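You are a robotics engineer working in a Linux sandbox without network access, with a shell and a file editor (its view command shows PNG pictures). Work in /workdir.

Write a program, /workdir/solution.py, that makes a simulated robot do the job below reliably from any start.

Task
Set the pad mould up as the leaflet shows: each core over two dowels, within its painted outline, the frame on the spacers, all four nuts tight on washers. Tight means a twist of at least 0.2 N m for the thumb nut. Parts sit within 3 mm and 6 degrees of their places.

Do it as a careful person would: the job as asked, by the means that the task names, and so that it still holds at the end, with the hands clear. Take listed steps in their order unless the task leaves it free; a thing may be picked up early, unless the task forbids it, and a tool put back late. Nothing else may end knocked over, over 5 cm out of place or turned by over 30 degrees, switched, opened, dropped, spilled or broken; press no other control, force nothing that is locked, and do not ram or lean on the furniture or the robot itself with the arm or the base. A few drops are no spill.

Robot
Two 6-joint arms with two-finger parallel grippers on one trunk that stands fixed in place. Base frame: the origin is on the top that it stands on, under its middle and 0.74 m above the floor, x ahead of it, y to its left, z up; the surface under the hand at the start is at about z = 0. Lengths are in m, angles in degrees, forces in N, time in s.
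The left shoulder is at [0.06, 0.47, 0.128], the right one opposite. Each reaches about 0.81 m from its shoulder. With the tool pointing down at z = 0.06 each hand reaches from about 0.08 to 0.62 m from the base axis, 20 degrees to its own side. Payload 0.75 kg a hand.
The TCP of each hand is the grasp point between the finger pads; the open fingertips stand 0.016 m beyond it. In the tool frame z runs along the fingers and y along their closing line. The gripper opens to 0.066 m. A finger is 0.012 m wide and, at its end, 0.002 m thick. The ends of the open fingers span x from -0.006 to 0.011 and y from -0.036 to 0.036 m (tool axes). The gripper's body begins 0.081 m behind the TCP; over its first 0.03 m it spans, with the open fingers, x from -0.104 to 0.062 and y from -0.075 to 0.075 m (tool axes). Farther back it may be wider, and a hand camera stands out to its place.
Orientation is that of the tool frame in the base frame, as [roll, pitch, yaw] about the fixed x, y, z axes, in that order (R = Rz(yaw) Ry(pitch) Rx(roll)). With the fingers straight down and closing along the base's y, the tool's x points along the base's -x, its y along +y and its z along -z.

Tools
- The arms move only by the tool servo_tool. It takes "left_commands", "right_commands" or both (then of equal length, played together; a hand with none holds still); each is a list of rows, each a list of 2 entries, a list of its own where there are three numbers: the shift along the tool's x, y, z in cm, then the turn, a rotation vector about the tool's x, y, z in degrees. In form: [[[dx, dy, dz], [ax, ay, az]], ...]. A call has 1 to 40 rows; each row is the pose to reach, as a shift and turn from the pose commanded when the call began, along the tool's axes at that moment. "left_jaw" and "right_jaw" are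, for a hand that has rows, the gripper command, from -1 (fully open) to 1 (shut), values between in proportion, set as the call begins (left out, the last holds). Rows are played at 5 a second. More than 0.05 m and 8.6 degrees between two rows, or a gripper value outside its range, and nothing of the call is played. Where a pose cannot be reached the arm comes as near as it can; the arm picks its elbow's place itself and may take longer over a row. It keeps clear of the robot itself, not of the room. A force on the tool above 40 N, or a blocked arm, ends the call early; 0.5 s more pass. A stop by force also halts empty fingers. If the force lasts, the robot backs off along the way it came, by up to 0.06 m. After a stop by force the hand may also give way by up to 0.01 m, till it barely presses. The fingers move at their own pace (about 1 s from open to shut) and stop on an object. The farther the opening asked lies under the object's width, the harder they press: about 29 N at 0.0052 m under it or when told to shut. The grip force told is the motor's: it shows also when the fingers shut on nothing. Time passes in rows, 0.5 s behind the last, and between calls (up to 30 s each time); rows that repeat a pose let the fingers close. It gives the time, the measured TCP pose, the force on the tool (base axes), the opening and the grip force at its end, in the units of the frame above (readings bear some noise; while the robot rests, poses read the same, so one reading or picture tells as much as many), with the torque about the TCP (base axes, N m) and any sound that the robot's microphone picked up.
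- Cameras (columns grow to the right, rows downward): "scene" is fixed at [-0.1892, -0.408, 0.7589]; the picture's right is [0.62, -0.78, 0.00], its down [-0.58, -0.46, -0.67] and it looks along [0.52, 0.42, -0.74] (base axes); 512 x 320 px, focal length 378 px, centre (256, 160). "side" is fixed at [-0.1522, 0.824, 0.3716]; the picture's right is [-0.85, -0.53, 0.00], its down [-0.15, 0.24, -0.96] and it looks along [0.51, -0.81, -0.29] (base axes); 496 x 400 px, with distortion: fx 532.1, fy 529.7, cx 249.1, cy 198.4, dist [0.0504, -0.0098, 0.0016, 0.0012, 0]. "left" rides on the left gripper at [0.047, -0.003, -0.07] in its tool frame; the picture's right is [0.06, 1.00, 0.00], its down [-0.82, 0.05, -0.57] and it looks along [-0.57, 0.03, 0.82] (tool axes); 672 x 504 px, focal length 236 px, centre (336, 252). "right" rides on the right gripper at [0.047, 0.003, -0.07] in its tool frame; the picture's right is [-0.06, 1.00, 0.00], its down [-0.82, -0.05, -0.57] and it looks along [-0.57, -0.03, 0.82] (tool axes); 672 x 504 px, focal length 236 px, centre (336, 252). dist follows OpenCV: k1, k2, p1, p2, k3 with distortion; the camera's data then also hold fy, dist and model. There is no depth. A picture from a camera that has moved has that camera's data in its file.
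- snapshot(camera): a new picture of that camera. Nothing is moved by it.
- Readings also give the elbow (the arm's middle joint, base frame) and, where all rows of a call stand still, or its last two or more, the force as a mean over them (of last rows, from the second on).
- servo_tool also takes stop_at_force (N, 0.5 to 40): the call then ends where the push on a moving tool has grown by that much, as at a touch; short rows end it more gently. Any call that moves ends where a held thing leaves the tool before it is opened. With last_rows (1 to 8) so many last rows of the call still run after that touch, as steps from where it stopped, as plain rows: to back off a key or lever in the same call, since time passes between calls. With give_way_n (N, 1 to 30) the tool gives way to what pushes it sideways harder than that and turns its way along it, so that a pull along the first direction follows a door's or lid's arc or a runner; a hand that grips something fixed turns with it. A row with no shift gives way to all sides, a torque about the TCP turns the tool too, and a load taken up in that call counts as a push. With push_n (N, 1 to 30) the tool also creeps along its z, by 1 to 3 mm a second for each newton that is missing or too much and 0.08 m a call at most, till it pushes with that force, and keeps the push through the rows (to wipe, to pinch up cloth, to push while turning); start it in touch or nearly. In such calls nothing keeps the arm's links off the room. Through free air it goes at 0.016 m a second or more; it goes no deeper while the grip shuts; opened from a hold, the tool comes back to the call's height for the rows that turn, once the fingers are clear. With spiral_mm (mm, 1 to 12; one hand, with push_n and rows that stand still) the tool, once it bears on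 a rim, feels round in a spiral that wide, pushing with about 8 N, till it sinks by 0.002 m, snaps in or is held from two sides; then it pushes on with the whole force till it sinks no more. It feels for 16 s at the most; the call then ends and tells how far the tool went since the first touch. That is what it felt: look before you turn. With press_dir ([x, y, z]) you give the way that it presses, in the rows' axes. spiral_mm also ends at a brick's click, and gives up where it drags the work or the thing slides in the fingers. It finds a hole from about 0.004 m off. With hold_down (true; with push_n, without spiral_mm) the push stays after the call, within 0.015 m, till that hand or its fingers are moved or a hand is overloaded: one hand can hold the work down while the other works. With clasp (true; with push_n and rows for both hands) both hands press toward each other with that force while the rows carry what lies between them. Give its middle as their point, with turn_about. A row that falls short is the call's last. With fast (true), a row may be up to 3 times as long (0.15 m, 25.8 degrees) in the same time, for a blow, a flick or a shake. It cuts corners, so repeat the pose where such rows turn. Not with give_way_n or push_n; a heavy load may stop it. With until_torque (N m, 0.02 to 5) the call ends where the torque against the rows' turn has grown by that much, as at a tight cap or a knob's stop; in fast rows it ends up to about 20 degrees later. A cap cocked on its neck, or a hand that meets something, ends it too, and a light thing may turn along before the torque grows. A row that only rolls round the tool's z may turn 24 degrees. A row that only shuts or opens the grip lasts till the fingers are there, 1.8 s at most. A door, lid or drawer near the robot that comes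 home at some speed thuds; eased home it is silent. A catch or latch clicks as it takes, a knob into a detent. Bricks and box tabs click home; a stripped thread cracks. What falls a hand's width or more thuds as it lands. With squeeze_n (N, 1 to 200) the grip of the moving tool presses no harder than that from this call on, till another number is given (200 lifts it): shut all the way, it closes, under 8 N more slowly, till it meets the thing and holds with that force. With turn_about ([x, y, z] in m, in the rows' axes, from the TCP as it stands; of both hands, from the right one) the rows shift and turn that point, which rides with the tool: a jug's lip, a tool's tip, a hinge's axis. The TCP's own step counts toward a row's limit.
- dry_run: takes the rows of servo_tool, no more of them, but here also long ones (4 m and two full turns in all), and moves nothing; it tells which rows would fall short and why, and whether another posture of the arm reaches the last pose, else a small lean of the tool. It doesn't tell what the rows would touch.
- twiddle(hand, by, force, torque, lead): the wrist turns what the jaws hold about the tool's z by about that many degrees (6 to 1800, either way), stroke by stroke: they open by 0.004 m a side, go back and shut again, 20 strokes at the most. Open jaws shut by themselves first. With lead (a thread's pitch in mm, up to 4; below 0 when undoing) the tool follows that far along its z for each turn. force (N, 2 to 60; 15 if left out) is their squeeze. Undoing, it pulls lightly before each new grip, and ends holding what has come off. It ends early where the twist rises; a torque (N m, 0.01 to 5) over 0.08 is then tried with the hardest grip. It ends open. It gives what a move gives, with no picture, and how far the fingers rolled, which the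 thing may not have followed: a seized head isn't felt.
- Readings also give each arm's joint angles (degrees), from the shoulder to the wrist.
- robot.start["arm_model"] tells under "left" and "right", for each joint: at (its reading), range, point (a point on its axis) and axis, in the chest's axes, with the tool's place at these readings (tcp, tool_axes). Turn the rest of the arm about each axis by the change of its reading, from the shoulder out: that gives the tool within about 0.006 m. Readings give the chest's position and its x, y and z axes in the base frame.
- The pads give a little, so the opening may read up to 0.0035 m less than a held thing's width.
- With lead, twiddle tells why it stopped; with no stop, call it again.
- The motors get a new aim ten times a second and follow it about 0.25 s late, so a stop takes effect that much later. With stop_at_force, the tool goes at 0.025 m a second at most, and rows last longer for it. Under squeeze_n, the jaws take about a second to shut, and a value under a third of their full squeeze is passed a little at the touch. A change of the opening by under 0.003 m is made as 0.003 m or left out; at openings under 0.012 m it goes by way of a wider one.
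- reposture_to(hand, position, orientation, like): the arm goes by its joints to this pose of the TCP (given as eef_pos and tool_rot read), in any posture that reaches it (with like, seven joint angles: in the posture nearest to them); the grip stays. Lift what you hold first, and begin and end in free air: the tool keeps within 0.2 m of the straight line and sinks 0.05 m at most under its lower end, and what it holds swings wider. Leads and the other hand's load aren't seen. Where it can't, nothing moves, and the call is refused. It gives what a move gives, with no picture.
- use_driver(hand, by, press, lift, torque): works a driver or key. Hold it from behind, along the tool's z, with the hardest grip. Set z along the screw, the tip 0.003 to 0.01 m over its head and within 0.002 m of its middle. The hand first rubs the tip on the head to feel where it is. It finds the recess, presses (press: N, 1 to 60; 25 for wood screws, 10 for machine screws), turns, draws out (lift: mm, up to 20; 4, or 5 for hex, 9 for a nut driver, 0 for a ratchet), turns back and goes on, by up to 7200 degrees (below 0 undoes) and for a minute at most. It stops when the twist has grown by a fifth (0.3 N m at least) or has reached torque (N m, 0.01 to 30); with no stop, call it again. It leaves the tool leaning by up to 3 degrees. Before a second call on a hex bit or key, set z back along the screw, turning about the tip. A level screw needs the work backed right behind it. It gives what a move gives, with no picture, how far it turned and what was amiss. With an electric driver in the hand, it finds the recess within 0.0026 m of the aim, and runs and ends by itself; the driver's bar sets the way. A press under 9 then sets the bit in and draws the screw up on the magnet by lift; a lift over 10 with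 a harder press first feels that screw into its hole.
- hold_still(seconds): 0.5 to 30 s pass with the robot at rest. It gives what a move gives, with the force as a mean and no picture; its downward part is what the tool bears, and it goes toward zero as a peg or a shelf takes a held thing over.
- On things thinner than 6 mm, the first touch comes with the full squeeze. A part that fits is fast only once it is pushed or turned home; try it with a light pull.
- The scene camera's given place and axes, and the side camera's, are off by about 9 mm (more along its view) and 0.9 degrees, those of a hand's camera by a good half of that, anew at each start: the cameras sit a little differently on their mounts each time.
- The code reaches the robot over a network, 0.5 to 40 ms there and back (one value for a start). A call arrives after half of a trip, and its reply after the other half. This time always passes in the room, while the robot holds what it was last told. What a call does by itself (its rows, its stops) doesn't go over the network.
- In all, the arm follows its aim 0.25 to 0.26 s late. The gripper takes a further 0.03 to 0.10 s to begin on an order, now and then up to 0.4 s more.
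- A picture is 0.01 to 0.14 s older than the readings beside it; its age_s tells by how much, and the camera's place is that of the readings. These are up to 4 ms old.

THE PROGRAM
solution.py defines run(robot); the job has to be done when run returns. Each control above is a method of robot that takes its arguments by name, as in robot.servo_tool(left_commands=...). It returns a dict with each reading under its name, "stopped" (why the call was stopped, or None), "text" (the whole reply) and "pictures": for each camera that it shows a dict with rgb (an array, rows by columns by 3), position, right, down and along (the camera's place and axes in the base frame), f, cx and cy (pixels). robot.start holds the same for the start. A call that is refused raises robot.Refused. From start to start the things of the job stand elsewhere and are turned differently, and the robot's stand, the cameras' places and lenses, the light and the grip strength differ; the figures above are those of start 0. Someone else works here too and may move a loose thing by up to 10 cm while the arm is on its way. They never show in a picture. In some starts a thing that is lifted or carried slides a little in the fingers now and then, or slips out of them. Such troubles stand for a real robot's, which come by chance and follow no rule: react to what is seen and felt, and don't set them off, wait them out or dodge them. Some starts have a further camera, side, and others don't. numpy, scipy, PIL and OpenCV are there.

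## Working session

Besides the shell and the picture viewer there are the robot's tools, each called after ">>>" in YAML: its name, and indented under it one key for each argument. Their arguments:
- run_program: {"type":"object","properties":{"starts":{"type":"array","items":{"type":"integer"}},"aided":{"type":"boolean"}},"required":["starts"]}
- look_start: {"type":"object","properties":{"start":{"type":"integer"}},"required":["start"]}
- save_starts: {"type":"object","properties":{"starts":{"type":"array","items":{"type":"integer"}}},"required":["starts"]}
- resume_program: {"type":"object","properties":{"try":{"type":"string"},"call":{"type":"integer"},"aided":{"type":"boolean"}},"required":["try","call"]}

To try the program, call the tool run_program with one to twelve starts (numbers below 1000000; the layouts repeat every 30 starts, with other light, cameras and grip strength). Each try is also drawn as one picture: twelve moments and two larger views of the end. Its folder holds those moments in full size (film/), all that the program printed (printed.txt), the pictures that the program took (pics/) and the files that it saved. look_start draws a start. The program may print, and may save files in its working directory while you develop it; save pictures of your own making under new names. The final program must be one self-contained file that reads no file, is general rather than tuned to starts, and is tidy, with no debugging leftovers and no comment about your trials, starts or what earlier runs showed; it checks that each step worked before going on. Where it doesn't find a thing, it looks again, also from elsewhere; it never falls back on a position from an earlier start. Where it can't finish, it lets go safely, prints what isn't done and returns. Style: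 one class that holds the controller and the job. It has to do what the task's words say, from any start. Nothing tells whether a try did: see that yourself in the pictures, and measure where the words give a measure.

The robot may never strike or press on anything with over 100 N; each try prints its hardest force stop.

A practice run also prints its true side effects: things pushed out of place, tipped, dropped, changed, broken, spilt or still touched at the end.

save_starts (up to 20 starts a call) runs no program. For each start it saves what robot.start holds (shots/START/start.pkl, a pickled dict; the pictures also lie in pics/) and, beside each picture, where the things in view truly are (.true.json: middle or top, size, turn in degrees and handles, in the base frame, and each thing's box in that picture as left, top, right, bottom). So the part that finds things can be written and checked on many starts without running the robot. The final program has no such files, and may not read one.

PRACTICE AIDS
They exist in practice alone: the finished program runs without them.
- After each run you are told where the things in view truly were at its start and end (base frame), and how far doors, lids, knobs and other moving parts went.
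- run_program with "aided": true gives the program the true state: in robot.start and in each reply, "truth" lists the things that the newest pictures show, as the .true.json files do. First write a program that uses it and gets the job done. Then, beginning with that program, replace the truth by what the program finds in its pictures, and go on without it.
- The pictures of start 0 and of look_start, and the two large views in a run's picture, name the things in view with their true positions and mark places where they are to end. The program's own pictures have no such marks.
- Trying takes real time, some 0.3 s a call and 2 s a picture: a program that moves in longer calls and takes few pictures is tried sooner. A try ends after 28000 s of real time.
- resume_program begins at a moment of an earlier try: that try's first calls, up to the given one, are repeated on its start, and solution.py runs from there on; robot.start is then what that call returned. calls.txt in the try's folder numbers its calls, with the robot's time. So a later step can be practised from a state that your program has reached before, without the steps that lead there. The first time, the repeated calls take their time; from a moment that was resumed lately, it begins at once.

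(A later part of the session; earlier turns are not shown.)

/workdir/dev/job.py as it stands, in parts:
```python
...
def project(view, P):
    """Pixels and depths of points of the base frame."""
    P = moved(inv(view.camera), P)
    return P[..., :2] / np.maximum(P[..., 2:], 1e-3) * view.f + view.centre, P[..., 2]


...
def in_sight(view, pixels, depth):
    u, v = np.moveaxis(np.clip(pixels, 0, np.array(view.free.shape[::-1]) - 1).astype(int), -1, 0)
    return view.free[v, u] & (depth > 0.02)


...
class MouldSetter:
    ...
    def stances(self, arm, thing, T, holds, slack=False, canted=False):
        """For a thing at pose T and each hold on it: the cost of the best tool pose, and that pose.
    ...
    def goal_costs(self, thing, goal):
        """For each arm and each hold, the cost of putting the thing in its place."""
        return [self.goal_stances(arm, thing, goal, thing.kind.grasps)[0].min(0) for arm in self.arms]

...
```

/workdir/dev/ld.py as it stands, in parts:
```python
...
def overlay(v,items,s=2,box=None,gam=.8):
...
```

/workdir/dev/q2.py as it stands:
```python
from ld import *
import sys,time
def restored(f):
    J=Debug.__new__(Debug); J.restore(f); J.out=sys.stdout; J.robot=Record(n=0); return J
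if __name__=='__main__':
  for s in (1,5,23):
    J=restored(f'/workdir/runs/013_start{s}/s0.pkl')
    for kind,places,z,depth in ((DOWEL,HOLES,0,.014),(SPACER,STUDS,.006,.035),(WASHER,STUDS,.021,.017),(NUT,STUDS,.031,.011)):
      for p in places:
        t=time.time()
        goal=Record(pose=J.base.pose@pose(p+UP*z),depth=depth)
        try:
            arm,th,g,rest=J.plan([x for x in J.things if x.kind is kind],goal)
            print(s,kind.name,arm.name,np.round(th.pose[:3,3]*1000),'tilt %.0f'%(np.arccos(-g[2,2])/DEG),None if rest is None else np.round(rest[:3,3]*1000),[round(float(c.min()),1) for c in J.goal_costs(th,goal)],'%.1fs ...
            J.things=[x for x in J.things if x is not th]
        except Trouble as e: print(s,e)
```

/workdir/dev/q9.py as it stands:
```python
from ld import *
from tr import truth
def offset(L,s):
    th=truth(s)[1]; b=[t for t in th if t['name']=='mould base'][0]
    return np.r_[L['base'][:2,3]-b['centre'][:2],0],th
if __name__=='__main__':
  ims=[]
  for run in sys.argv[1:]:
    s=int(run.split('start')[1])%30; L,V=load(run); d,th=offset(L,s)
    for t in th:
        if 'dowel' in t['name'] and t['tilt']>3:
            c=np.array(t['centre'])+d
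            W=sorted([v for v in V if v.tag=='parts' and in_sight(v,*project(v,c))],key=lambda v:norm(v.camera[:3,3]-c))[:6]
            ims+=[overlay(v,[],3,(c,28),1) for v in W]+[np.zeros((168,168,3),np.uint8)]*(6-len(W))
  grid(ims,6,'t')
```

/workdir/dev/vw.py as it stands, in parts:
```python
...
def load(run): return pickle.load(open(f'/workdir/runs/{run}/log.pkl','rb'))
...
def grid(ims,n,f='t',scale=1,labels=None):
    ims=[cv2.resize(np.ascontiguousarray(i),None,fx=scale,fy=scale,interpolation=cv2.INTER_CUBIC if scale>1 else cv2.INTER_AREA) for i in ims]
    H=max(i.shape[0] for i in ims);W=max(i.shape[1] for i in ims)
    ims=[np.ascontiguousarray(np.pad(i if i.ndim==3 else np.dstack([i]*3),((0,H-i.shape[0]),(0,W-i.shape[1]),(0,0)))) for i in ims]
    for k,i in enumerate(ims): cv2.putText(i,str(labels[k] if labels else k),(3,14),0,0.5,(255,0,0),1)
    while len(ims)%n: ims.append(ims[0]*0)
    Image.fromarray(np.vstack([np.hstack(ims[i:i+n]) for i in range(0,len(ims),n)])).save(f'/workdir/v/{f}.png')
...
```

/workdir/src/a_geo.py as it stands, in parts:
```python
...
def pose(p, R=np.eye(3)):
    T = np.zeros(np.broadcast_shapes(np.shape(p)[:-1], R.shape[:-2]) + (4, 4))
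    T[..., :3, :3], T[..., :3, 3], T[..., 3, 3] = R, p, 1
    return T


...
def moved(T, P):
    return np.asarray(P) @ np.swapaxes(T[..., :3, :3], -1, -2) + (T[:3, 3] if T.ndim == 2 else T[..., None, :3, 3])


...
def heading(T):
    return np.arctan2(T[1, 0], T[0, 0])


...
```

```bash
cd /workdir && cat src/c_things.py; cat src/e_find.py
```

```text
# ---------------------------------------------------------------------------------- the things

PINCH, FIRM_PINCH = np.array([3, 0, 11]) * MM, np.array([3.2, 0, 13.5]) * MM


def smooth_loop(points, n=96):
    loop = np.fft.irfft(np.fft.rfft(points, axis=0), n, axis=0) * n / len(points) * MM
    return np.c_[loop, np.zeros(n)]


def mirrored(loop):
    return loop[::-1] * [-1, 1, 1]


def widened(loop, margin):
    return loop + margin * np.cross(outline(loop)[:, 3:6], UP)


def solid(size, at=(0, 0, 0), round=False, flat=False):
    """A box or an upright cylinder, by its size and the middle of its bottom in mm. Things can lie on a flat one."""
    return Record(pose=pose((np.array(at) + UP * size[2] / 2) * MM), half=np.array(size) * MM / 2, round=round, flat=flat)


def new_kind(name, edges, solids, **more):
    """A kind of thing: its edges as seen from a place in its own axes, its solids, and spheres that fill them."""
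    spheres = []
    for part in solids:
        r = part.half.min()
        steps = [np.linspace(r - half, half - r, 1 + int(np.ceil((half - r) / (8 * MM)))) for half in part.half]
        spheres += [(*point, r) for point in moved(part.pose, np.array(np.meshgrid(*steps)).reshape(3, -1).T)]
    return Record(**{"round": False, "cants": np.eye(4)[None], "windows": (), "close_edges": edges, "symmetries": np.eye(4)[None], **more},
                  name=name, edges=edges, solids=solids, spheres=np.array(spheres))


def grasps(holds, spins, pitches, pinch=PINCH):
    """Tool poses, in a thing's axes, that pinch it at one of the points given in mm."""
    return np.array([pose(np.array(hold) * MM, pointing(spin * DEG, pitch * DEG)) @ pose(-pinch)
                     for hold in holds for spin in spins for pitch in pitches])


def plate(name, size, edges, solids=(), **more):
    """A flat kind of thing. Its origin is the middle of its top face."""
    edges = np.vstack(edges)
    return new_kind(name, lambda eye: edges, [solid(size, (0, 0, -size[2]), flat=name != "leaflet"), *solids],
                    size=np.array(size) * MM, rise=size[2] * MM,
                    cloud=(np.mgrid[:2, :2, :2].reshape(3, -1).T - [0.5, 0.5, 1]) * size * MM, **more)


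def turned(name, profile, bore, holds, leans, coloured, pinch=PINCH):
    """A round kind of part, from radii and heights in mm. Its origin is its middle, z its axis.

    It is pinched at the heights in holds and may be found at these leans. coloured tells which
    colours can be its own.
    """
    radius, rise = np.max(profile, 0)
    rims = [circle(UP * z * MM, r * MM, n=32) for r, z in profile]
    cloud = np.vstack(rims)[:, :3]

    def close_edges(eye):
        found = [silhouette(cloud, eye, n=40)]
        for rim, shoulder in ((rims[0], rims[1]), (rims[-1], rims[-2])):
            if (eye[2] - rim[0, 2]) * np.sign(rim[0, 2]) > 0.3 * norm(eye):
                front = ((eye - 2 * rim[:, :3])[:, :2] * rim[:, :2]).sum(1) > 0
                found += [rim[front][::2], circle(UP * rim[0, 2], bore * MM, n=12)] if bore else [rim, shoulder[front]]
        return np.vstack(found)

    def edges(eye):
        if bore:
            return close_edges(eye)
        # A solid steel pin mirrors its surroundings: from afar only its end shows well.
        return circle(UP * np.sign(eye[2]) * (rise - 0.5) * MM, (radius - 0.42) * MM)

    ends = [0, np.pi] if profile[0][0] == profile[-1][0] else [0]
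    return new_kind(name, edges, [solid((2 * radius, 2 * radius, 2 * rise), (0, 0, -rise), True)], round=True,
                    radius=radius * MM, rise=rise * MM, width=2 * radius * MM, cloud=cloud, leans=np.array(leans) * DEG,
                    close_edges=close_edges, coloured=coloured, face=circle(UP * (rise - 1) * MM, (bore + radius) / 2 * MM, n=12)[:, :3],
                    symmetries=np.array([pose(0 * UP, about(1, end) @ about(2, spin * DEG))
                                         for end in ends for spin in range(0, 360, 15)]),
                    grasps=grasps(np.outer(holds, UP), [0], range(-135, 136, 5), pinch))


def core(name, side):
    """A pad core. Its origin lies in its bottom face, between its holes."""
    foot, crown = widened(PAINTED, -1.6 * MM) - CORE_PLACE, np.array([-0.9, 11, 0]) * MM
    cloud = np.vstack([crown + (foot - crown) * scale + UP * z * MM for z, scale in (
        (0, 1), (18, 1), (23, 0.967), (27, 0.89), (30, 0.8), (33, 0.665), (35, 0.35), (36, 0.1))]) * [side, 1, 1]
    solids = [solid((size, size, height), (x * side, y, 0), True)
              for size, height, x, y in ((52, 33, 0, 22), (52, 33, 0, 2), (42, 30, 1.5, -17), (26, 26, 5, -37))]
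    return new_kind(name, lambda eye: silhouette(cloud, eye, n=80), solids, rise=0, width=51 * MM, cloud=cloud,
                    cants=pose(UP * 11 * MM, about(1, np.array([0, -7.5, 7.5, -11.5, 11.5]) * DEG)) @ pose(-UP * 11 * MM),
                    grasps=grasps([(-0.6 * side, 11, 11)], [-90, 90], range(-45, 46, 5)))


def steely(r, g, b):
    return (np.abs(r - b) < 0.09 * (r + g + b)) & (2 * g - r - b < 0.08 * (r + g + b)) & (g > 65)


def black(r, g, b):
    return r + g + b < 190


def brassy(r, g, b):
    return (r - b > 0.15 * (r + g + b)) & (g - b > 0.55 * (r - b))


PAINTED = smooth_loop([
    (-40.87, 51.59), (-51.47, 49.23), (-60.55, 43.46), (-67.71, 35.41), (-72.59, 25.85), (-75.11, 15.46),
    (-75.42, 4.79), (-73.87, -5.65), (-70.77, -15.81), (-66.44, -25.45), (-61.08, -34.43), (-54.75, -42.61),
    (-46.31, -49.89), (-37.21, -50.58), (-31.47, -42.2), (-28.58, -32.06), (-26.39, -21.92), (-24.43, -11.4),
    (-22.73, -0.97), (-21.38, 9.61), (-20.7, 20.09), (-21.22, 30.64), (-24.04, 40.77), (-30.74, 48.72)])
WINDOW = widened(PAINTED, 2 * MM)
CORE_PLACE = np.array([-47.5, 0.2, 0]) * MM
HOLES = np.array([(-47, 24, 0), (-45, -18, 0), (47, 24, 0), (45, -18, 0)]) * MM
STUDS = np.array([(-102, -50, 0), (102, 50, 0), (102, -50, 0), (-102, 50, 0)]) * MM
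STUD_HEIGHT, PEG_HEIGHT = 37 * MM, 7 * MM
PEGS, CUPS = (np.array([(x, y, 0) for y in (-81.2, -27.1, 27.1, 81.2)]) * MM for x in (-32, 96.4))
# What is painted on the base or sunk into it: the outlines, the letters and the holes.
MARKINGS = ([Record(cloud=widened(loop, 2 * MM), windows=[widened(loop, -2 * MM)], rise=0) for loop in (PAINTED, mirrored(PAINTED))]
            + [Record(cloud=rectangle((0.011, 0.017), 0)[:, :3] + [x, 3 * MM, 0], windows=()) for x in (-46 * MM, 46 * MM)]
            + [Record(cloud=circle(hole, 6.3 * MM)[:, :3], windows=()) for hole in HOLES])
GREEN = np.array([0.8, -0.8, 0])

BASE = plate("mould base", (240, 140, 20),
             [outline(loop + UP * 0.6 * MM, BRIGHT, 0.8 * MM) for loop in (PAINTED, mirrored(PAINTED))]
             + [rectangle((0.24, 0.14), 0)] + [circle(hole, 5.5 * MM, BRIGHT) for hole in HOLES],
             [solid((8, 8, STUD_HEIGHT / MM), stud / MM, True) for stud in STUDS])
FRAME = plate("clamp frame", (240, 140, 6),
              [outline(WINDOW), outline(mirrored(WINDOW)), rectangle((0.24, 0.14), 0)] + [circle(stud, 4.8 * MM) for stud in STUDS],
              [solid((12, 50, 41))], windows=(WINDOW, mirrored(WINDOW)), width=12 * MM, grasps=grasps([(0, 0, 20)], [-90, 90], range(-30, 31, 5)))
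RACK = plate("board of small parts", (270, 220, 8),
             [rectangle((0.27, 0.22), 0, GREEN)] + [circle(cup + UP * 10 * MM, r * MM, n=12) for cup in CUPS for r in (5.7, 9.8)],
             [solid((20, 20, 10), cup / MM, True) for cup in CUPS] + [solid((14, 14, 7), peg / MM, True) for peg in PEGS])
BOARD = plate("board of large parts", (270, 280, 8), [rectangle((0.27, 0.28), 0, GREEN)])
LEAFLET = plate("leaflet", (300, 420, 60), [rectangle((0.3, 0.42), 0, ANY, 0.01)])
CORES = core("left pad core", 1), core("right pad core", -1)
DOWEL = turned("dowel", [(3.6, -13.5), (4.92, -11.6), (4.92, 11.6), (3.6, 13.5)], 0, [8.5, 3], [0], steely)
SPACER = turned("spacer", [(8.65, -6), (8.65, 6)], 4.5, [1.5], [0, 38, 90], black)
WASHER = turned("washer", [(11.65, -3), (11.65, 3)], 4.35, [1], [0, 25], steely)
NUT = turned("thumb nut", [(7.5, -7), (13, -3), (13, 6.4), (12.6, 7)], 4.35, [2], [0, 42, 90, 180], brassy, PINCH * [0.3, 1, 1])
STUD_TOP = np.vstack([circle(UP * STUD_HEIGHT + UP * z * MM, r * MM, n=24)[:, :3] for r, z in ((3, 0), (4, -1), (4, -11))])
THREAD_PITCH, NUT_SEAT = 1.25 * MM, 30.4 * MM


def stud_edges(stud, eye):
    edges = silhouette(STUD_TOP + stud, eye, n=32)
    return edges[edges[:, 2] > STUD_HEIGHT - 10.5 * MM]


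def place(kind, at, height, depth, guide=None):
    """A place in the base's axes. A part goes in by depth; guide gives the edges of its hole or stud."""
    return Record(kind=kind, pose=pose(at + UP * height * MM), depth=depth * MM, guide=guide and partial(guide, at))


PLACES = ([place(DOWEL, hole, 1, 12.5, lambda hole, eye: circle(hole, 5.5 * MM, BRIGHT, 24)) for hole in HOLES]
          + [place(kind, CORE_PLACE * [side, 1, 1], 0, 16.5) for kind, side in zip(CORES, (1, -1))]
          + [place(SPACER, stud, 6, 37, stud_edges) for stud in STUDS]
          + [place(FRAME, 0 * UP, 18, 25)]
          + [place(WASHER, stud, 20.6, 19.4, stud_edges) for stud in STUDS]
          + [place(NUT, stud, 37.7, 6.3, stud_edges) for stud in STUDS])
    def surfaces(self, ignore=None, margin=0.0):
        """The solids on whose tops things can lie, widened by a margin."""
        return [Record(pose=part.pose, half=part.half + [margin, margin, 0], round=False)
                for part in self.obstacles([ignore]) if part.flat]

    def ground(self, points, margin=0.0, ignore=None):
        """The height of the highest flat top within margin of the points."""
        height = np.zeros(np.shape(points)[:-1])
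        for top in self.surfaces(ignore, margin):
            over = (np.abs(moved(inv(top.pose), points)[..., :2]) < top.half[:2]).all(-1)
            height = np.maximum(height, over * (top.pose[2, 3] + top.half[2]))
        return height

    def fit_large(self, views, kind, T, loose=False):
        """Fits a large level thing near T. Its score tells how well the views, one by one, show it there."""
        spread = [0.03] * 3 + [0.2] * 3 if loose else [0.01, 0.01, 2 * MM, 0.005, 0.005, 0.1]
        found = fit(views, kind.edges, T, spread, (12, 8, 5, 3, 2) if len(views) == 1 else (12, 8, 5))
        fits = [fit([view], kind.edges, found.pose, [2 * MM] * 3 + [0.005] * 3, (4, 2)) for view in views]
        found.score = sum(one.score * one.total for one in fits) / (found.total + 40)
        return found

    def search_large(self, views, kind, z, region, loose=False):
        """The best fit of a large thing that lies level, with its origin at height z, within the region."""
        margin = norm(kind.edges(UP)[:, :2], axis=1).max()
        size = max(margin / 50, 1.5 * MM) * (1.3 if loose else 1)
        poses = [flat(0, 0, z, yaw) for yaw in np.arange(0, 2 * np.pi, 2.5 * size / margin)]
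        poses = EdgeMap(views, region, margin, size, 1.2).search(kind.edges, poses, 8, margin / 5)
        best = max((self.fit_large(views, kind, T, loose) for T in poses), key=lambda found: found.score, default=None)
        if best:
            others = [self.fit_large(views, kind, best.pose @ flat(0, 0, 0, k * np.pi / 2), loose) for k in (1, 2, 3)]
            best = max([best] + others, key=lambda found: found.score)
            return best if best.score > 0.4 else None

    def sight(self, view, thing, loose=False):
        """Finds a level thing near its known pose in one view, and notes that for the calibration."""
        if thing.kind.round:
            found = fit([view], thing.kind.edges, thing.pose, [2 * MM] * 3 + [0] * 3, (4, 2))
            good = found.count > 14 and found.share > 0.7
            found.information[:3, :3] *= 0.5
            found.information[3:] = found.information[:, 3:] = 0
        else:
            spread = [0.03] * 3 + [0.2] * 3 if loose else [5 * MM, 5 * MM, 4 * MM, 0.015, 0.015, 0.03]
            found = fit([view], thing.kind.edges, thing.pose, spread, (8, 5, 3, 2))
            if loose and (found.count < 100 or found.share < 0.75):
                region = np.repeat(thing.pose[:2, 3], 2) + np.array([-1, 1, -1, 1]) * 0.08
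                found = self.search_large([view], thing.kind, thing.pose[2, 3], region, True) or found
            good = found.count > 60 and found.share > 0.65
        if good:
            self.mark(view, thing, found)
        return good

    def add(self, kind, T):
        self.things.append(Record(kind=kind, pose=T, placed=False, failed=[]))
        return self.things[-1]

    def misses_at(self, T):
        return sum(norm((T - thing.pose)[:3, 3]) < 5 * MM for thing in self.missed)

    def add_large(self, views, kind, z, region, loose=False):
        found = self.search_large(views, kind, z, region, loose)
        if found:
            return self.add(kind, flat(*found.pose[:2, 3], z, heading(found.pose)))

    def leaning_leaflet(self, x, y):
        return pose([x, y, 7 * MM], about(1, -60 * DEG)) @ pose([LEAFLET.size[0] / 2, 0, 0])

    def find_leaflet(self, views):
        """Fits the leaflet, which leans behind the base, so that the hands can keep off it."""
        views = sorted(views, key=lambda view: -view.camera[0, 2])[:3]
        fits = [fit(views, LEAFLET.edges, self.leaning_leaflet(x, y), [0.01, 0.03, 0.02, 0.05, 0.02, 0.05], (20, 12, 6, 3))
                for x in np.arange(0.44, 0.6, 0.025) for y in np.arange(0.02, 0.2, 0.035)]
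        best = max(fits, key=lambda found: found.count)
        if best.share > 0.4:
            self.leaflet.pose = best.pose

    def resting_poses(self, kind, z):
        """The ways in which a round part may rest on a top at height z."""
        poses = []
        for lean in kind.leans:
            yaws = np.arange(0, 180 if kind is not NUT and lean > 1.5 else 360, 20) if np.sin(lean) > 0.1 else [0]
            height = z + kind.radius * np.sin(lean) + kind.rise * abs(np.cos(lean))
            poses += [pose(UP * height, about(2, yaw * DEG) @ about(1, lean)) for yaw in yaws]
        return poses

    def fit_part(self, views, kind, T, slack=4 * MM):
        """Fits a round part near T. Its score tells how well each view shows it there, colour included."""
        def colour(T):
            colours = np.concatenate([sample(view.rgb, project(view, moved(T, kind.face))[0][None])[0] for view in views])
            return min(kind.coloured(*colours.T.astype(float)).mean() / 0.7, 1)

        views = [view for view in views if in_sight(view, *project(view, moved(T, kind.cloud))).mean() > 0.6]
        views = sorted(views, key=lambda view: norm(view.camera[:3, 3] - T[:3, 3]))[:6]
        if not views or colour(T) < 0.4:
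            return Record(pose=T, score=0)
        lean = np.arccos(min(abs(T[2, 2]), 1))
        leaning = 3 * DEG < lean < 87 * DEG
        spread = [slack, slack, leaning * (slack if len(views) > 1 else 0.3 * MM), 0, 0.3 * leaning, 0.3 * (lean > 3 * DEG)]
        found = fit(views, kind.edges, T, spread, (6, 4, 3), pose(T[:3, 3], about(2, np.arctan2(T[1, 2], T[0, 2]))))
        scores = [fit([view], kind.edges, found.pose, [0.6 * MM] * 3 + [0] * 3, (2,)).score for view in views]
        found.score = np.sum(scores) / (len(views) + 0.5) * colour(found.pose) * (0.88 if leaning else 1)
        if leaning and abs(found.pose[2, 2]) > np.cos(9 * DEG) and len(views) > 1:
            found.score /= 2
        return found

    def unmasked(self, view, things, markings=False):
        """The view without the things and the free parts of the studs, and if asked without the base's markings."""
        framed = bool(self.known(FRAME, True))
        cloud = np.vstack([circle(UP * z, 4 * MM)[:, :3] for z in (18 * MM * framed, STUD_HEIGHT)])
        shapes = [Record(cloud=cloud + stud, windows=()) for stud in STUDS] + MARKINGS * (markings and not framed)
        return without(view, things + [Record(kind=shape, pose=self.base.pose) for shape in shapes])

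    def small_things(self, but=None):
        return [thing for thing in self.things if (thing.kind.round or thing.kind in CORES) and thing is not but]

    def forget(self, thing):
        self.things.remove(thing)
        self.missed.append(thing)

    def relocate(self, view, thing, least):
        """Finds the thing anew, near where it should be, in a close view. Tells whether it matches at least so well."""
        kind, T = thing.kind, thing.pose
        clear, axes = self.unmasked(view, self.small_things(thing), kind.round), about(2, np.arctan2(T[1, 2], T[0, 2]))
        lean = np.arccos(min(abs(T[2, 2]), 1))
        spread = ([2 * MM, 2 * MM, 0.3 * MM, 0, 0.1 * (3 * DEG < lean < 87 * DEG), 0.1 * (lean > 3 * DEG)] if kind.round
                  else [5 * MM, 5 * MM, 1 * MM, 0.003, 0.003, 0.05])

        def best(*rings):
            starts = [shifted(T, shift) for radius, n in rings for shift in circle(0, radius * MM, n=n)[:, :3]]
            fits = [fit([clear], kind.close_edges, start, spread, (8, 5, 3, 2)[kind.round:], pose(start[:3, 3], axes)) for start in starts]
            for found in fits:
                found.score *= min(found.total / 30, 1)
            return max(fits, key=lambda found: found.score)

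        found = best((0, 1), (3, 4))
        if found.score < 0.45:
            other = best((6, 8), (10, 12))
            found = other if other.score > max(found.score + 0.12, 0.35) else found
        self.note('  relocate', kind.name, '%.2f %.2f' % (found.score, found.share), (found.pose - thing.pose)[:3, 3] / MM)
        self.shown(view, [(thing.pose, kind.close_edges), (found.pose, kind.close_edges)])
        if found.score < least * 0.8 ** self.misses_at(T):
            return False
        thing.pose = found.pose
        return True

    def candidates(self, views, region, kind):
        """Poses at which the views may show a round part within the region, likeliest first."""
        views = [self.unmasked(view, self.small_things(), True) for view in views]
        edge_map = EdgeMap(views, region, 0.025, MM, 0.6)
        levels = {leaning: [self.ground(edge_map.places, margin) for margin in (-reach, reach)]
                  for leaning, reach in ((False, 3 * MM), (True, 0.012))}
        heights, lift = set(np.unique(levels[True])), PEG_HEIGHT * (kind is WASHER)
        free = np.ones(edge_map.places.shape[:2], np.uint8)
        for part in self.obstacles():
            if part.round and not (kind is WASHER and part.half[0] < 8 * MM):
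                middle = (part.pose[:2, 3] - edge_map.places[0, 0, :2]) / MM
                cv2.circle(free, middle.astype(int).tolist(), int(min(part.half[0], 2 * part.half[2]) / MM + 3), 0, -1)
        behind = moved(inv(self.leaflet.pose), edge_map.places)
        free &= (behind[..., 2] > 0) | (np.abs(behind[..., 1]) > LEAFLET.size[1] / 2)

        def allowed(T):
            bottom, (low, high) = moved(T, kind.cloud)[:, 2].min(), levels[abs(T[2, 2]) < 0.99]
            return free * (bottom > low - 2 * MM) * (bottom < high + lift + 2 * MM)

        poses = [T for z in heights | {RACK.size[2] + lift} for T in self.resting_poses(kind, z)]
        fits = [self.fit_part(views, kind, T) for lean in kind.leans for T in edge_map.search(
            kind.edges, [T for T in poses if abs(T[2, 2] - np.cos(lean)) < 0.01], 20, 0.8 * kind.radius, allowed)]
        if kind is DOWEL:
            fits += [Record(pose=shifted(T, -UP * 2 * MM), score=1.6 * contrast) for z in heights
                     for contrast, T in edge_map.streaks(z + 7 * MM, 4, free * (levels[False][0] == z))]
        for found in fits:
            found.score *= 0.75 ** self.misses_at(found.pose)
        return sorted((found for found in fits if found.score > 0.17), key=lambda found: -found.score)

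    def search_parts(self, views, region, kind):
        """Adds the round parts that the views show, till none of the kind is missing. Doubtful ones get a close look."""
        arm, refuted = views[0].arm, []
        for found in self.candidates(views, region, kind):
            middle = found.pose[:3, 3]
            if not self.missing(kind) or len(refuted) == 7:
                break
            if min(distance_to(part, middle) for part in self.obstacles()) > 2 * MM and all(
                    norm((found.pose - T)[:3, 2:] * [0.01, 1]) > 5 * MM for T in refuted):
                thing = self.add(kind, levelled(found.pose))
                self.note('FOUND', kind.name, '%.2f' % found.score, middle / MM, 'lean %.0f' % (np.arccos(min(found.pose[2, 2], 1)) / DEG))
                if (found.score < 0.5 or kind is DOWEL) and not (
                        self.vantage(arm, middle, 0.135) and self.relocate(self.look(arm), thing, LEAST_MATCH)):
                    self.forget(thing)
                    refuted.append(found.pose)

    def missing(self, kind):
        return sum(goal.kind is kind for goal in PLACES) - sum(thing.kind is kind for thing in self.things)

    def reaches(self, arm, T):
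        """Travels to a pose from which to look. Tells whether the arm got there."""
        try:
            self.travel(arm, T)
        except Trouble:
            return False
        return True

    def vantage(self, arm, point, distance):
        """Takes the hand's camera to where it looks down on a point, if the arm can get there."""
        yaw, tilt = np.array(np.meshgrid(np.arange(0, 360, 15), np.arange(-40, 41, 10))).reshape(2, -1) * DEG
        for farther in (0, 0.02, 0.04):
            poses = self.facing(arm, point, distance + farther, pointing(yaw, tilt))
            q = self.joints(arm, poses)
            good = within_reach(q, 2 * DEG) & (self.clearance(poses, self.spheres(arm), self.obstacles()) > 0.022)
            if good.any():
                self.make_room(arm)
                cost = np.abs(tilt - 10 * DEG) + 0.1 * norm(q - arm.q, axis=1) + 0.1 * np.abs(q[:, 5]) + 9 * ~good
                return self.reaches(arm, poses[np.argmin(cost)])
        return False

    def survey(self, arm, xs, ys, distance):
        """Views of a grid of points on the table."""
        points = [np.array([x, y, 0.01]) for k, y in enumerate(ys) for x in xs[::(-1) ** k]]
        return [self.look(arm) for point in points if self.vantage(arm, point, distance)]

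    def tour(self, arm, count):
        """Looks at the base from postures that differ widely, to calibrate the arm."""
        yaw, tilt, side = np.array(np.meshgrid(np.arange(0, 360, 20), [-30, -15, 0, 15, 30], [-22, 0, 22])).reshape(3, -1) * DEG
        axes = pointing(yaw, tilt) @ about(0, side)
        poses = np.concatenate([self.facing(arm, self.base.pose[:3, 3], d, axes) for d in (0.2, 0.26)])
        q = self.joints(arm, poses)
        good = within_reach(q, 4 * DEG) & (q[:, 2] > 36 * DEG) & (q[:, 4] > 30 * DEG) & (np.abs(q[:, 5]) < 125 * DEG)
        good &= self.clearance(poses, hand_spheres(FULL_OPEN), self.obstacles()) > 0.035
        poses, q = poses[good], q[good] * [2, 2, 1.5, 1, 1, 0.6]
        chosen = [int(np.argmax(poses[:, 2, 3] - 0.5 * poses[:, 2, 2] - 0.1 * np.abs(q[:, 5])))]
        while len(chosen) < count:
            chosen.append(int(np.argmax(norm(q[:, None] - q[chosen], axis=2).min(1))))
        here, views = chosen[0], []
        while chosen:
            here = min(chosen, key=lambda k: norm(q[k] - q[here]))
            chosen.remove(here)
            if self.reaches(arm, poses[here]):
                views.append(self.look(arm))
                if self.sight(views[-1], self.base, sum(mark.arm is arm for mark in self.marks) < 4):
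                    self.calibrate()
        return views

    def refresh(self, views, things):
        """Improves the calibration by the flat things in these views, and places the views anew."""
        for view in views:
            for thing in things:
                if thing:
                    self.sight(view, thing)
        self.calibrate()
        return [self.placed(view) for view in views]

    def find_base(self):
        """Finds the mould base with the left hand's camera, or failing that with the right one's."""
        for arm in self.arms:
            self.make_room(arm)
            for x, y in (0.28, 0.08), (0.2, 0.18), (0.36, 0.18), (0.24, 0), (0.36, -0.05), (0.3, 0.3), (0.3, -0.2):
                if self.vantage(arm, np.array([x, y, 0]), 0.3):
                    view = self.look(arm)
                    self.base = self.add_large([view], BASE, BASE.size[2], (0.05, 0.55, y - 0.28, y + 0.28), True)
                    if self.base and self.sight(view, self.base, True):
                        return self.calibrate()
                    self.things.clear()
        raise Stuck("the mould base can't be found")

    def find_large_parts(self):
        views = self.survey(self.left, [0.16, 0.26, 0.36, 0.46], [0.24, 0.36, 0.48], 0.24)
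        aside, region = [without(view, [self.base]) for view in views], (0.1, 0.6, 0.1, 0.65)
        board = self.add_large(aside, BOARD, BOARD.rise, (0.15, 0.55, 0.15, 0.6))
        frame = self.add_large(aside, FRAME, BOARD.rise + FRAME.rise, region)
        views = self.refresh(views, [self.base, board, frame])
        for kind in CORES:
            self.add_large([without(view, [self.base]) for view in views], kind, BOARD.rise, region)

    def find_small_parts(self):
        views = self.survey(self.right, [0.26, 0.4], [-0.12, -0.3], 0.28)
        rack = self.add_large(views, RACK, RACK.rise, (0.15, 0.55, -0.45, 0))
        self.refresh(views, [rack])
        x, y = rack.pose[:2, 3] if rack else (0.36, -0.22)
        views = self.survey(self.right, x + np.arange(-0.26, 0.15, 0.08), y + np.array([0.115, 0, -0.115]), 0.19)
        views = self.refresh(views, [rack, self.base])
        for kind in NUT, WASHER, SPACER, DOWEL:
            self.search_parts([without(view, [self.base]) for view in views], (0.02, x + 0.2, y - 0.26, y + 0.24), kind)
        self.refresh(views, [thing for thing in self.things if thing.kind.round and thing.pose[2, 2] > 0.999])

    def get_bearings(self):
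        """Calibrates each arm and its camera on the mould base, and finds the things on its side of the table."""
        first = [self.view_of(arm, self.robot.start["pictures"][arm.name]) for arm in self.arms]
        for view in first:
            self.find_mount(view.arm, [view])
        self.park(self.right)
        self.find_base()
        for arm, view, find_parts in zip(self.arms, first, (self.find_large_parts, self.find_small_parts)):
            self.tag = "tour"
            self.make_room(arm)
            views = self.tour(arm, 8)
            self.find_mount(arm, views + [view])
            views = self.refresh(views, [])
            if arm is self.left:
                self.find_leaflet(views)
            self.tag = "large" if arm is self.left else "parts"
            find_parts()
            if arm is self.left:
                self.park(arm)

    def look_for(self, kind, areas, distance):
        """Searches squares of the table, each given by its middle and half its width, till one more thing of the kind is found."""
        wanted = len(self.known(kind)) + 1
        for x, y, size in areas:
            arm = self.left if y > self.base.pose[1, 3] - 0.04 else self.right
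            self.grip(arm, FULL_OPEN)
            steps = np.linspace(-1, 1, int(size / 0.06) + 1) * (size - 0.04)
            views = self.survey(arm, x + steps, y + steps, distance if kind.round else distance + 0.08)
            region = (max(x - size, 0), min(x + size, 0.65), max(y - size, -0.56), y + size)
            if views:
                (self.search_parts if kind.round else self.search_fallen)(views, region, kind)
            self.note('LOOKED', kind.name, np.array((x, y, size)) / MM, len(views), len(self.known(kind)), [(t.pose[:3, 3] / MM).round().tolist() for t in self.known(kind)])
            if len(self.known(kind)) >= wanted:
                return

    def search_fallen(self, views, region, kind):
        """Adds a core or the frame that may lie on anything, and not quite level."""
        views = [self.unmasked(view, [thing for thing in self.things if thing.kind in (*CORES, FRAME)]) for view in views]
        if kind is FRAME:
            views = [without(view, [self.base]) for view in views]
        fits = []
        for z in {top.pose[2, 3] + top.half[2] for top in self.surfaces()}:
            level, loose = (self.search_large(views, kind, z + kind.rise, region, loose) for loose in (False, True))
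            if level and abs(self.ground(level.pose[:3, 3], -0.01) - z) < MM:
                fits.append((level.score + 0.1, flat(*level.pose[:2, 3], z + kind.rise, heading(level.pose))))
            if loose:
                fits.append((loose.score, loose.pose))
        if fits:
            self.add(kind, max(fits, key=lambda found: found[0])[1])
```

```bash
cd /workdir && ls runs/030_start72; grep -E "PICK|TROUBLE|STATE|seated" runs/030_start72/notes.txt | head -30; cat dev/ld.py
```

```text
calls.txt
film
film.png
log.pkl
notes.txt
p0.pkl
p1.pkl
p2.pkl
pics
printed.txt
s0.pkl
solution.py
116 STATE s0.pkl
116 PICK dowel right [ 429.6 -256.7  21.5] tilt 15 
161   seated dowel 0.62 [-0.1 0.1 -0.7 -0.2 -0.4 0. ]
161 STATE p0.pkl
161 PICK dowel right [ 402.6 -147.7  21.5] tilt 20 
200   seated dowel 0.66 [-0.1 0.1 -0.7 0.4 -0.2 -0. ]
200 STATE p1.pkl
200 PICK dowel right [ 457. -229.6  21.5] tilt 5 
235   seated dowel 0.57 [-0. -0.1 -0.5 0.3 0.4 -0. ]
235 STATE p2.pkl
272 TROUBLE the dowel can't be brought to its place by either hand
299 TROUBLE the dowel can't be brought to its place by either hand
320 TROUBLE the dowel can't be brought to its place by either hand
343 TROUBLE the dowel can't be brought to its place by either hand
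366 TROUBLE the dowel can't be brought to its place by either hand
387 TROUBLE the dowel can't be brought to its place by either hand
409 TROUBLE the dowel can't be brought to its place by either hand
432 TROUBLE the dowel can't be brought to its place by either hand
455 TROUBLE the dowel can't be brought to its place by either hand
476 TROUBLE the dowel can't be brought to its place by either hand
504 TROUBLE the dowel can't be brought to its place by either hand
527 TROUBLE the dowel can't be brought to its place by either hand
548 PICK dowel right [ 535.1 -118.9  13.5] tilt 15 
550 TROUBLE the dowel isn't where it was
575 TROUBLE the dowel can't be brought to its place by either hand
598 TROUBLE the dowel can't be brought to its place by either hand
621 TROUBLE the dowel can't be brought to its place by either hand
from dbg import *; from vw import grid, plot
def load(run):
    L=pickle.load(open(f'/workdir/runs/{run}/log.pkl','rb')); V=[]
    arms={h:Record(name=h,**a) for h,a in L['arms'].items()}
    import glob
    P=sorted((p for p in glob.glob(f'/workdir/runs/{run}/pics/*.png') if '/000_' not in p),key=lambda p:int(p.split('/')[-1].split('_')[0]))[-len(L['views']):]
    for i,e in enumerate(L['views']):
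        a=arms[e['h']]; rgb=cv2.imdecode(e['png'],1) if e['png'] is not None else cv2.imread(P[i])[...,::-1].copy()
        v=Record(arm=a,q=e['q'],width=e['width'],rgb=rgb,f=236.2,centre=np.array([335.5,251.5]),tag=e['tag'],truth=e['truth'],index=i,n=e['n'])
        v.camera=true_tool(v.q,a.shoulder,a.faults)@a.mount; v.free=unhidden(v,a.mount,v.width); V.append(v)
    return L,V
def rect(v,T,xr,yr,res,z=0,gam=.7,lines=.01):
    x,y=np.meshgrid(np.arange(*xr,res),np.arange(yr[1],yr[0],-res)); p,d=project(v,moved(T,np.dstack([x,y,0*x+z])))
    im=cv2.remap(v.rgb,p.astype('f4'),None,cv2.INTER_CUBIC); im=(255*(im/255)**gam).astype(np.uint8)
    if lines:
      for a in np.arange(np.ceil(xr[0]/lines)*lines,xr[1],lines):
        for b in np.arange(np.ceil(yr[0]/lines)*lines,yr[1],lines):
            cv2.circle(im,(int(round((a-xr[0])/res)),int(round((yr[1]-b)/res))),1 if abs(a)>1e-6 and abs(b)>1e-6 else 2,(255,0,0),-1)
    return im
def overlay(v,items,s=2,box=None,gam=.8):
    im=cv2.resize((255*(v.rgb/255)**gam).astype(np.uint8),None,fx=s,fy=s,interpolation=cv2.INTER_CUBIC)
    for k,(T,E) in enumerate(items):
        if callable(E): E=E((inv(T)@v.camera)[:3,3])
        p,d=project(v,moved(T,E[:,:3]))
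        for u in p[(d>.01)&(np.abs(p).max(1)<2000)]: cv2.circle(im,tuple(np.round((u+.5)*s-.5).astype(int)),1 if s>2 else 0,[(255,0,0),(0,255,255),(255,255,0),(255,0,255)][k%4],-1)
    if box is not None:
        c,r=box; c=np.round(project(v,np.array(c))[0]*s).astype(int); im=cv2.getRectSubPix(im,(2*r*s,2*r*s),tuple(map(float,c)))
    return im
class Fake:
    def __init__(s): s.start=pickle.load(open('/workdir/shots/0/start.pkl','rb'))
def rebuild(run):
    L,V=load(run); J=MouldSetter(Fake())
    for a in J.arms: a.faults=L['arms'][a.name]['faults']; a.mount=L['arms'][a.name]['mount']
    for v in V: v.arm=getattr(J,v.arm.name)
    J.base=J.add(BASE,L['base']); J.leaflet.pose=L['leaflet']
    J.marks=[Record(arm=getattr(J,m['h']),q=m['q'],thing=J.base,seen=m['seen'],weight=m['weight']) for m in L['marks'] if m['name']=='mould base']
    return J,L,V
def mosaic(V,region,z=.012,res=.001,things=()):
    x,y=np.meshgrid(np.arange(region[1],region[0],-res),np.arange(region[3],region[2],-res),indexing='ij'); X=np.dstack([x,y,0*x+z]); acc=0;w=1e-30
    for v in V:
        p,d=project(v,X); r=X-v.camera[:3,3]; k=(in_sight(v,p,d)*(np.maximum(-unit(r)[...,2],0)/norm(r,axis=2)*.2)**12)[...,None]
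        acc=acc+k*sample(v.rgb,p); w=w+k
    M=(acc/w).astype(np.uint8)
    for t in things:
        c=(int((region[3]-t.pose[1,3])/res),int((region[1]-t.pose[0,3])/res)); cv2.putText(M,t.kind.name[0],(c[0]+8,c[1]-8),0,.5,(255,0,0)); cv2.circle(M,c,1,(255,0,0),-1)
    return M
```

```bash
cd /workdir/dev && cat > q21.py <<'E'
from q2 import *
J=restored('/workdir/runs/030_start72/p2.pkl')
print('base',J.base.pose[:3,3],heading(J.base.pose)/DEG)
for t in J.things: print(t.kind.name,np.round(t.pose[:3,3]*1000),t.placed,round(t.pose[2,2],2))
g=PLACES[3]
print(np.round((J.base.pose@g.pose)[:3,3]*1000))
th=J.add(DOWEL,pose([.451,-.10,.0215]))
for a,c in zip(J.arms,J.goal_costs(th,g)): print(a.name,'goal',np.round(c,1))
for a in J.arms: print(a.name,'pick',np.round(J.stances(a,th,th.pose,DOWEL.grasps)[0].min(0),1))
print(J.leaflet.pose)
E
python3 q21.py; sed -n 1,200p /workdir/runs/030_start72/notes.txt | grep -nE "FOUND dowel|LOOKED|relocate dowel" | head -30
```

```text
base [0.24 0.11 0.02] -161.5157772882812
mould base [243. 107.  20.] False 1.0
board of large parts [354. 388.   8.] False 1.0
clamp frame [406. 389.  14.] False 1.0
left pad core [271. 322.   8.] False 1.0
right pad core [230. 445.   8.] False 1.0
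board of small parts [ 359. -174.    8.] False 1.0
thumb nut [262. -94.  15.] False 1.0
thumb nut [ 197. -222.    7.] False 1.0
thumb nut [ 276. -267.   15.] False 1.0
thumb nut [ 134. -296.    7.] False 1.0
washer [ 327. -147.   18.] False 1.0
washer [326. -93.  18.] False 1.0
washer [ 328. -201.   18.] False 1.0
washer [ 329. -255.   18.] False 1.0
spacer [ 392. -119.   14.] False 1.0
spacer [460. -44.   9.] False -0.0
spacer [ 391. -225.   14.] False 1.0
spacer [ 426. -187.   14.] False 1.0
dowel [295.  99.  21.] True 1.0
dowel [206.  69.  21.] True 1.0
dowel [280. 138.  21.] True 1.0
[194. 110.  21.]
left goal [ inf  inf  inf  inf  inf  inf  inf  inf  inf  inf  inf  inf  inf  inf  inf  inf  9.3  7.6  6.3  5.1  4.   3.1  2.3  1.6  1.1  0.8  0.5  0.5  0.8  1.1  1.5  1.9  2.6
  3.3  4.2  5.2  6.4  8.5  inf  inf  inf  inf  inf  inf  inf  inf  inf  inf  inf  inf  inf  inf  inf  inf  inf  inf  inf  inf  inf  inf  inf  inf  inf  inf  inf  inf
  inf  inf  inf  inf  inf 10.3  8.6  7.2  6.   4.9  3.9  3.1  2.4  1.8  1.4  1.1  1.   1.4  1.8  2.1  2.7  3.3  4.1  5.   6.1  7.4  9.8  inf  inf  inf  inf  inf  inf
  inf  inf  inf  inf  inf  inf  inf  inf  inf  inf  inf]
right goal [ inf  inf  inf  inf  inf  inf  inf  inf  inf  inf  inf  inf  inf  inf  inf  inf  9.2  7.5  6.1  4.9  3.8  2.9  2.1  1.6  1.3  1.6  2.5  inf  2.9  2.4  2.2  2.5  3.
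  3.7  4.6  5.5  6.6  7.9 10.6  inf  inf  inf  inf  inf  inf  inf  inf  inf  inf  inf  inf  inf  inf  inf  inf  inf  inf  inf  inf  inf  inf  inf  inf  inf  inf  inf
  inf  inf  inf  inf  inf 10.4  8.5  7.1  5.8  4.7  3.7  2.9  2.3  2.   2.2  2.7  inf  3.4  3.   2.9  3.2  3.8  4.5  5.4  6.4  7.6  9.   inf  inf  inf  inf  inf  inf
  inf  inf  inf  inf  inf  inf  inf  inf  inf  inf  inf]
left pick [ inf  inf  inf  inf  inf  inf  inf  inf  inf  inf  inf  inf  inf  inf  inf  inf  9.   7.7  6.5  5.4  4.5  inf  inf  inf  inf  inf  inf  inf  inf  inf  inf  inf  inf
  5.4  5.1  5.8  6.7  7.7  9.4  inf  inf  inf  inf  inf  inf  inf  inf  inf  inf  inf  inf  inf  inf  inf  inf  inf  inf  inf  inf  inf  inf  inf  inf  inf  inf  inf
  inf  inf  inf  inf  inf 11.1  inf  inf  inf  inf  inf  inf  inf  inf  inf  inf  inf  inf  inf  inf  inf  inf  inf  inf  inf  8.4  9.5  inf  inf  inf  inf  inf  inf
  inf  inf  inf  inf  inf  inf  inf  inf  inf  inf  inf]
right pick [inf inf inf inf inf inf inf inf inf inf inf inf inf inf inf inf 9.2 7.8 6.5 5.3 4.2 3.3 2.5 1.9 1.5 1.2 1.  1.  1.1 1.5 1.9 2.3 2.9 3.7 4.4 5.3 6.3 7.5 9.2 inf inf inf
 inf inf inf inf inf inf inf inf inf inf inf inf inf inf inf inf inf inf inf inf inf inf inf inf inf inf inf inf inf inf 9.  7.5 6.4 5.4 4.6 3.8 3.3 3.  2.8 2.7 2.7 2.8
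 3.2 3.5 3.8 4.3 4.9 5.6 6.5 7.6 9.  inf inf inf inf inf inf inf inf inf inf inf inf inf inf inf inf inf]
[[ 0.5  -0.04 -0.87  0.6 ]
 [ 0.02  1.   -0.04  0.1 ]
 [ 0.87 -0.    0.5   0.14]
 [ 0.    0.    0.    1.  ]]
13:104 FOUND dowel 0.46 [ 429.9 -256.2  21.5] lean 0
14:106   relocate dowel 0.57 0.69 [ 0.7 -0.6 -0. ]
15:106 FOUND dowel 0.43 [ 457.4 -229.5  21.5] lean 0
16:108   relocate dowel 0.52 0.63 [ 1. -0.2 -0. ]
17:108 FOUND dowel 0.36 [ 401.2 -148.  21.5] lean 0
18:110   relocate dowel 0.55 0.65 [ 0.4 -1. -0. ]
19:110 FOUND dowel 0.30 [ 537. -119.9  13.5] lean 0
20:112   relocate dowel 0.20 0.32 [ 0.3 -0.2 0. ]
21:112 FOUND dowel 0.25 [ 200.1 -238.8  13.5] lean 0
22:114   relocate dowel 0.18 0.37 [-0.2 3.5 0. ]
23:114 FOUND dowel 0.25 [ 517.6 -123.3  13.5] lean 0
24:116   relocate dowel 0.10 0.21 [0.2 3.2 0. ]
27:118   relocate dowel 0.59 0.75 [-0.5 0.2 -0. ]
46:163   relocate dowel 0.69 0.80 [-1.2 -2.9 -0. ]
63:202   relocate dowel 0.58 0.69 [ 1.1 -1.2 -0.1]
76:268 FOUND dowel 0.29 [299.4 86.7 33.5] lean 0
77:270   relocate dowel 0.10 0.30 [-3. -0.5 -0. ]
78:270 FOUND dowel 0.21 [524.6 -40.3  5. ] lean 90
79:272   relocate dowel 0.37 0.47 [ 9.1 -0.1 -0. ]
80:272 LOOKED dowel [ 517.6 -123.3 220. ] 15 1 [[534.0, -40.0, 5.0]]
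82:291 FOUND dowel 0.40 [524.6 -38.4  5. ] lean 90
83:293   relocate dowel 0.25 0.38 [-2.  0.1 0. ]
84:293 FOUND dowel 0.39 [525.6 -63.4  5. ] lean 90
85:295   relocate dowel 0.26 0.45 [-2.3 0.6 0. ]
86:295 FOUND dowel 0.27 [523.6 -14.4  5. ] lean 90
87:297   relocate dowel 0.20 0.33 [-2.5 0.3 -0. ]
88:297 FOUND dowel 0.22 [524.6 -51.4  5. ] lean 90
89:299   relocate dowel 0.41 0.55 [-0.1 0.7 -0. ]
90:299 LOOKED dowel [533.6 -40.4 120. ] 9 1 [[524.0, -51.0, 5.0]]
92:318 FOUND dowel 0.31 [524.5 -35.7  5. ] lean 90
```

View /workdir/runs/030_start72/film.png

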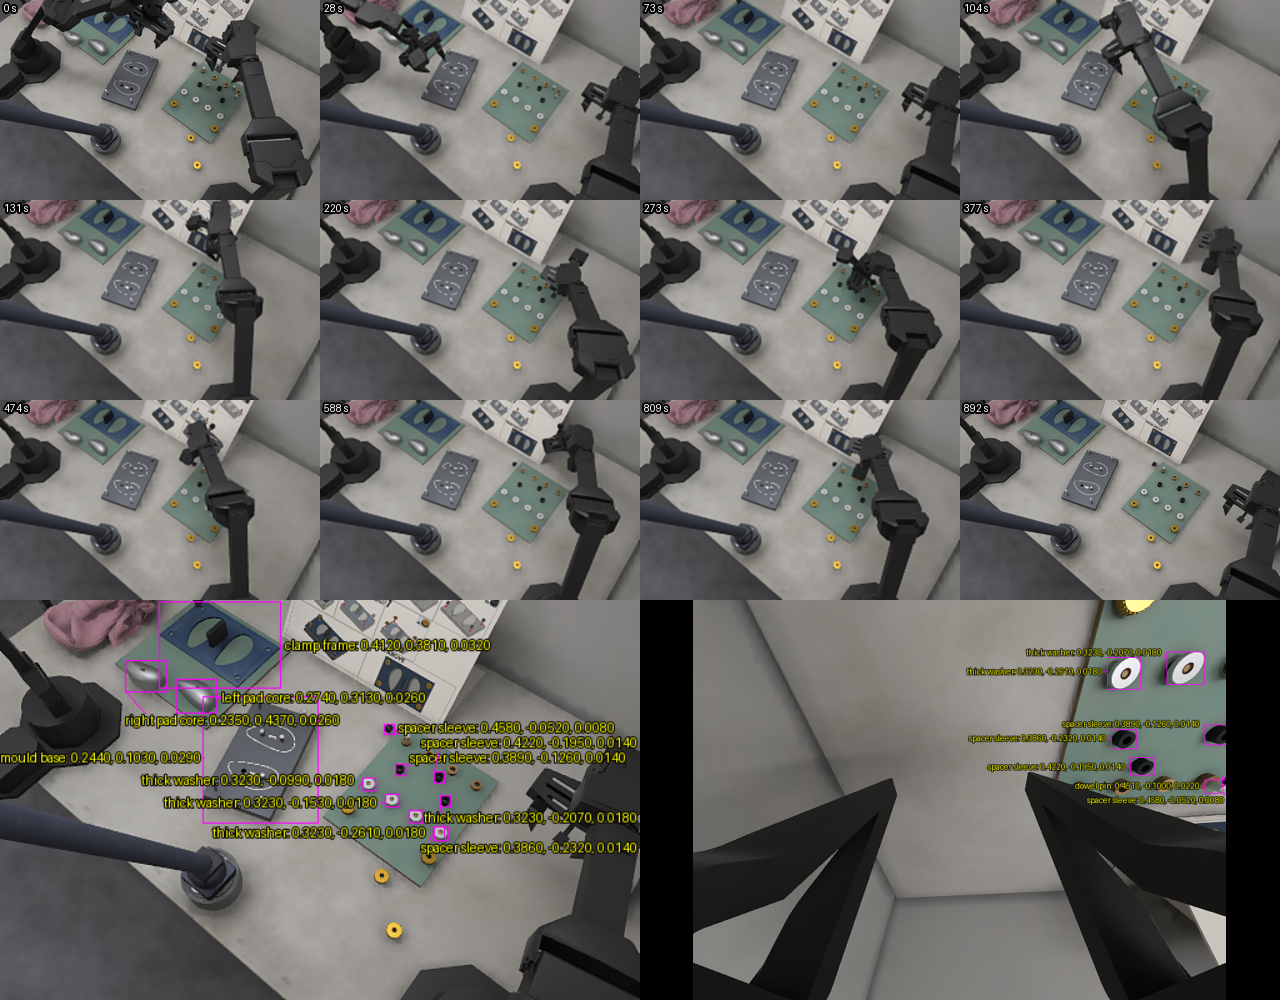

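```bash
cd /workdir/dev && cat q11.py; cat > q22.py <<'E'
from q2 import *
L,V=load('030_start72')
J=restored('/workdir/runs/030_start72/s0.pkl')
rack=[t for t in J.things if t.kind is RACK][0]
print(np.round(moved(rack.pose,CUPS)*1000))
c=np.array([.454,-.093,.02])
vs=[v for v in V if v.n<117 and v.arm.name=='right' and in_sight(v,*project(v,c[None]))[0]]
vs=sorted(vs,key=lambda v:norm(v.camera[:3,3]-c))[:8]
ims=[overlay(v,[],4,(c,32)) for v in vs]
print([(v.n,round(norm(v.camera[:3,3]-c),2)) for v in vs])
grid(ims,4)
E
python3 q22.py; cat vw.py | head -20
```

```text
from q2 import *
from q9 import offset
def redo(run):
    L,V=load(run); J=restored(f'/workdir/runs/{run}/s0.pkl'); s=int(run.split('start')[1])%30; d,th=offset(L,s)
    W=[without(v,[J.base]) for v in V if v.tag=='parts'][4:]
    J.things=[t for t in J.things if t.kind is not DOWEL]; x,y=J.known(RACK)[0].pose[:2,3]; J.missed=[]; out=[]; seen=[]
    for t in J.candidates(W,(0.02,x+.2,y-.26,y+.24),DOWEL):
        if any(norm(t.pose[:3,3]-p)<.008 for p in seen) or min(distance_to(p,t.pose[:3,3]) for p in J.obstacles())<.002: continue
        seen.append(t.pose[:3,3]); e=min(norm(t.pose[:3,3]-d-u['centre']) for u in th if 'dowel' in u['name'])
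        out.append('%.2f%s%s'%(t.score,'L' if t.pose[2,2]<.99 else '','' if e<.006 else '?%d'%(e*1e3) if e<.03 else '(%d,%d,%d)'%tuple(t.pose[:3,3]*1e3)))
    print(run,' '.join(out[:9]))
for run in sys.argv[1:]: redo(run)
[[ 457. -253.    8.]
 [ 456. -199.    8.]
 [ 455. -145.    8.]
 [ 454.  -91.    8.]]
[(116, np.float64(0.14)), (112, np.float64(0.15)), (110, np.float64(0.15)), (80, np.float64(0.18)), (108, np.float64(0.19)), (78, np.float64(0.19)), (84, np.float64(0.19)), (82, np.float64(0.19))]
import pickle, numpy as np, cv2
from PIL import Image
def load(run): return pickle.load(open(f'/workdir/runs/{run}/log.pkl','rb'))
def pics(run,cam=None,tag=None): return [e for e in load(run)['log'] if e['kind']=='pic' and cam in(None,e['cam']) and tag in (None,e['tag'])]
def grid(ims,n,f='t',scale=1,labels=None):
    ims=[cv2.resize(np.ascontiguousarray(i),None,fx=scale,fy=scale,interpolation=cv2.INTER_CUBIC if scale>1 else cv2.INTER_AREA) for i in ims]
    H=max(i.shape[0] for i in ims);W=max(i.shape[1] for i in ims)
    ims=[np.ascontiguousarray(np.pad(i if i.ndim==3 else np.dstack([i]*3),((0,H-i.shape[0]),(0,W-i.shape[1]),(0,0)))) for i in ims]
    for k,i in enumerate(ims): cv2.putText(i,str(labels[k] if labels else k),(3,14),0,0.5,(255,0,0),1)
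    while len(ims)%n: ims.append(ims[0]*0)
    Image.fromarray(np.vstack([np.hstack(ims[i:i+n]) for i in range(0,len(ims),n)])).save(f'/workdir/v/{f}.png')
def plot(series,W=430,H=330,title=''):
    im=np.full((H,W,3),255,np.uint8); X=np.concatenate([s[0] for s in series]);Y=np.concatenate([s[1] for s in series])
    x0,x1,y0,y1=X.min(),X.max()+1e-9,Y.min(),Y.max()+1e-9
    f=lambda x,y:(int(45+(x-x0)/(x1-x0)*(W-55)),int(H-25-(y-y0)/(y1-y0)*(H-50)))
    for y in np.linspace(y0,y1,5): cv2.line(im,f(x0,y),f(x1,y),(225,225,225)); cv2.putText(im,'%.2f'%y,(0,f(x0,y)[1]+4),0,.38,(0,0,0))
    for x in np.linspace(x0,x1,5): cv2.line(im,f(x,y0),f(x,y1),(225,225,225)); cv2.putText(im,'%.2f'%x,(f(x,y0)[0]-22,H-8),0,.38,(0,0,0))
    for s,c in zip(series,[(200,0,0),(0,140,0),(0,0,220),(180,120,0),(150,0,150),(0,150,150)]*9):
        P=[f(a,b) for a,b in zip(s[0],s[1])]
        for p in P: cv2.circle(im,p,2,c,-1)
```

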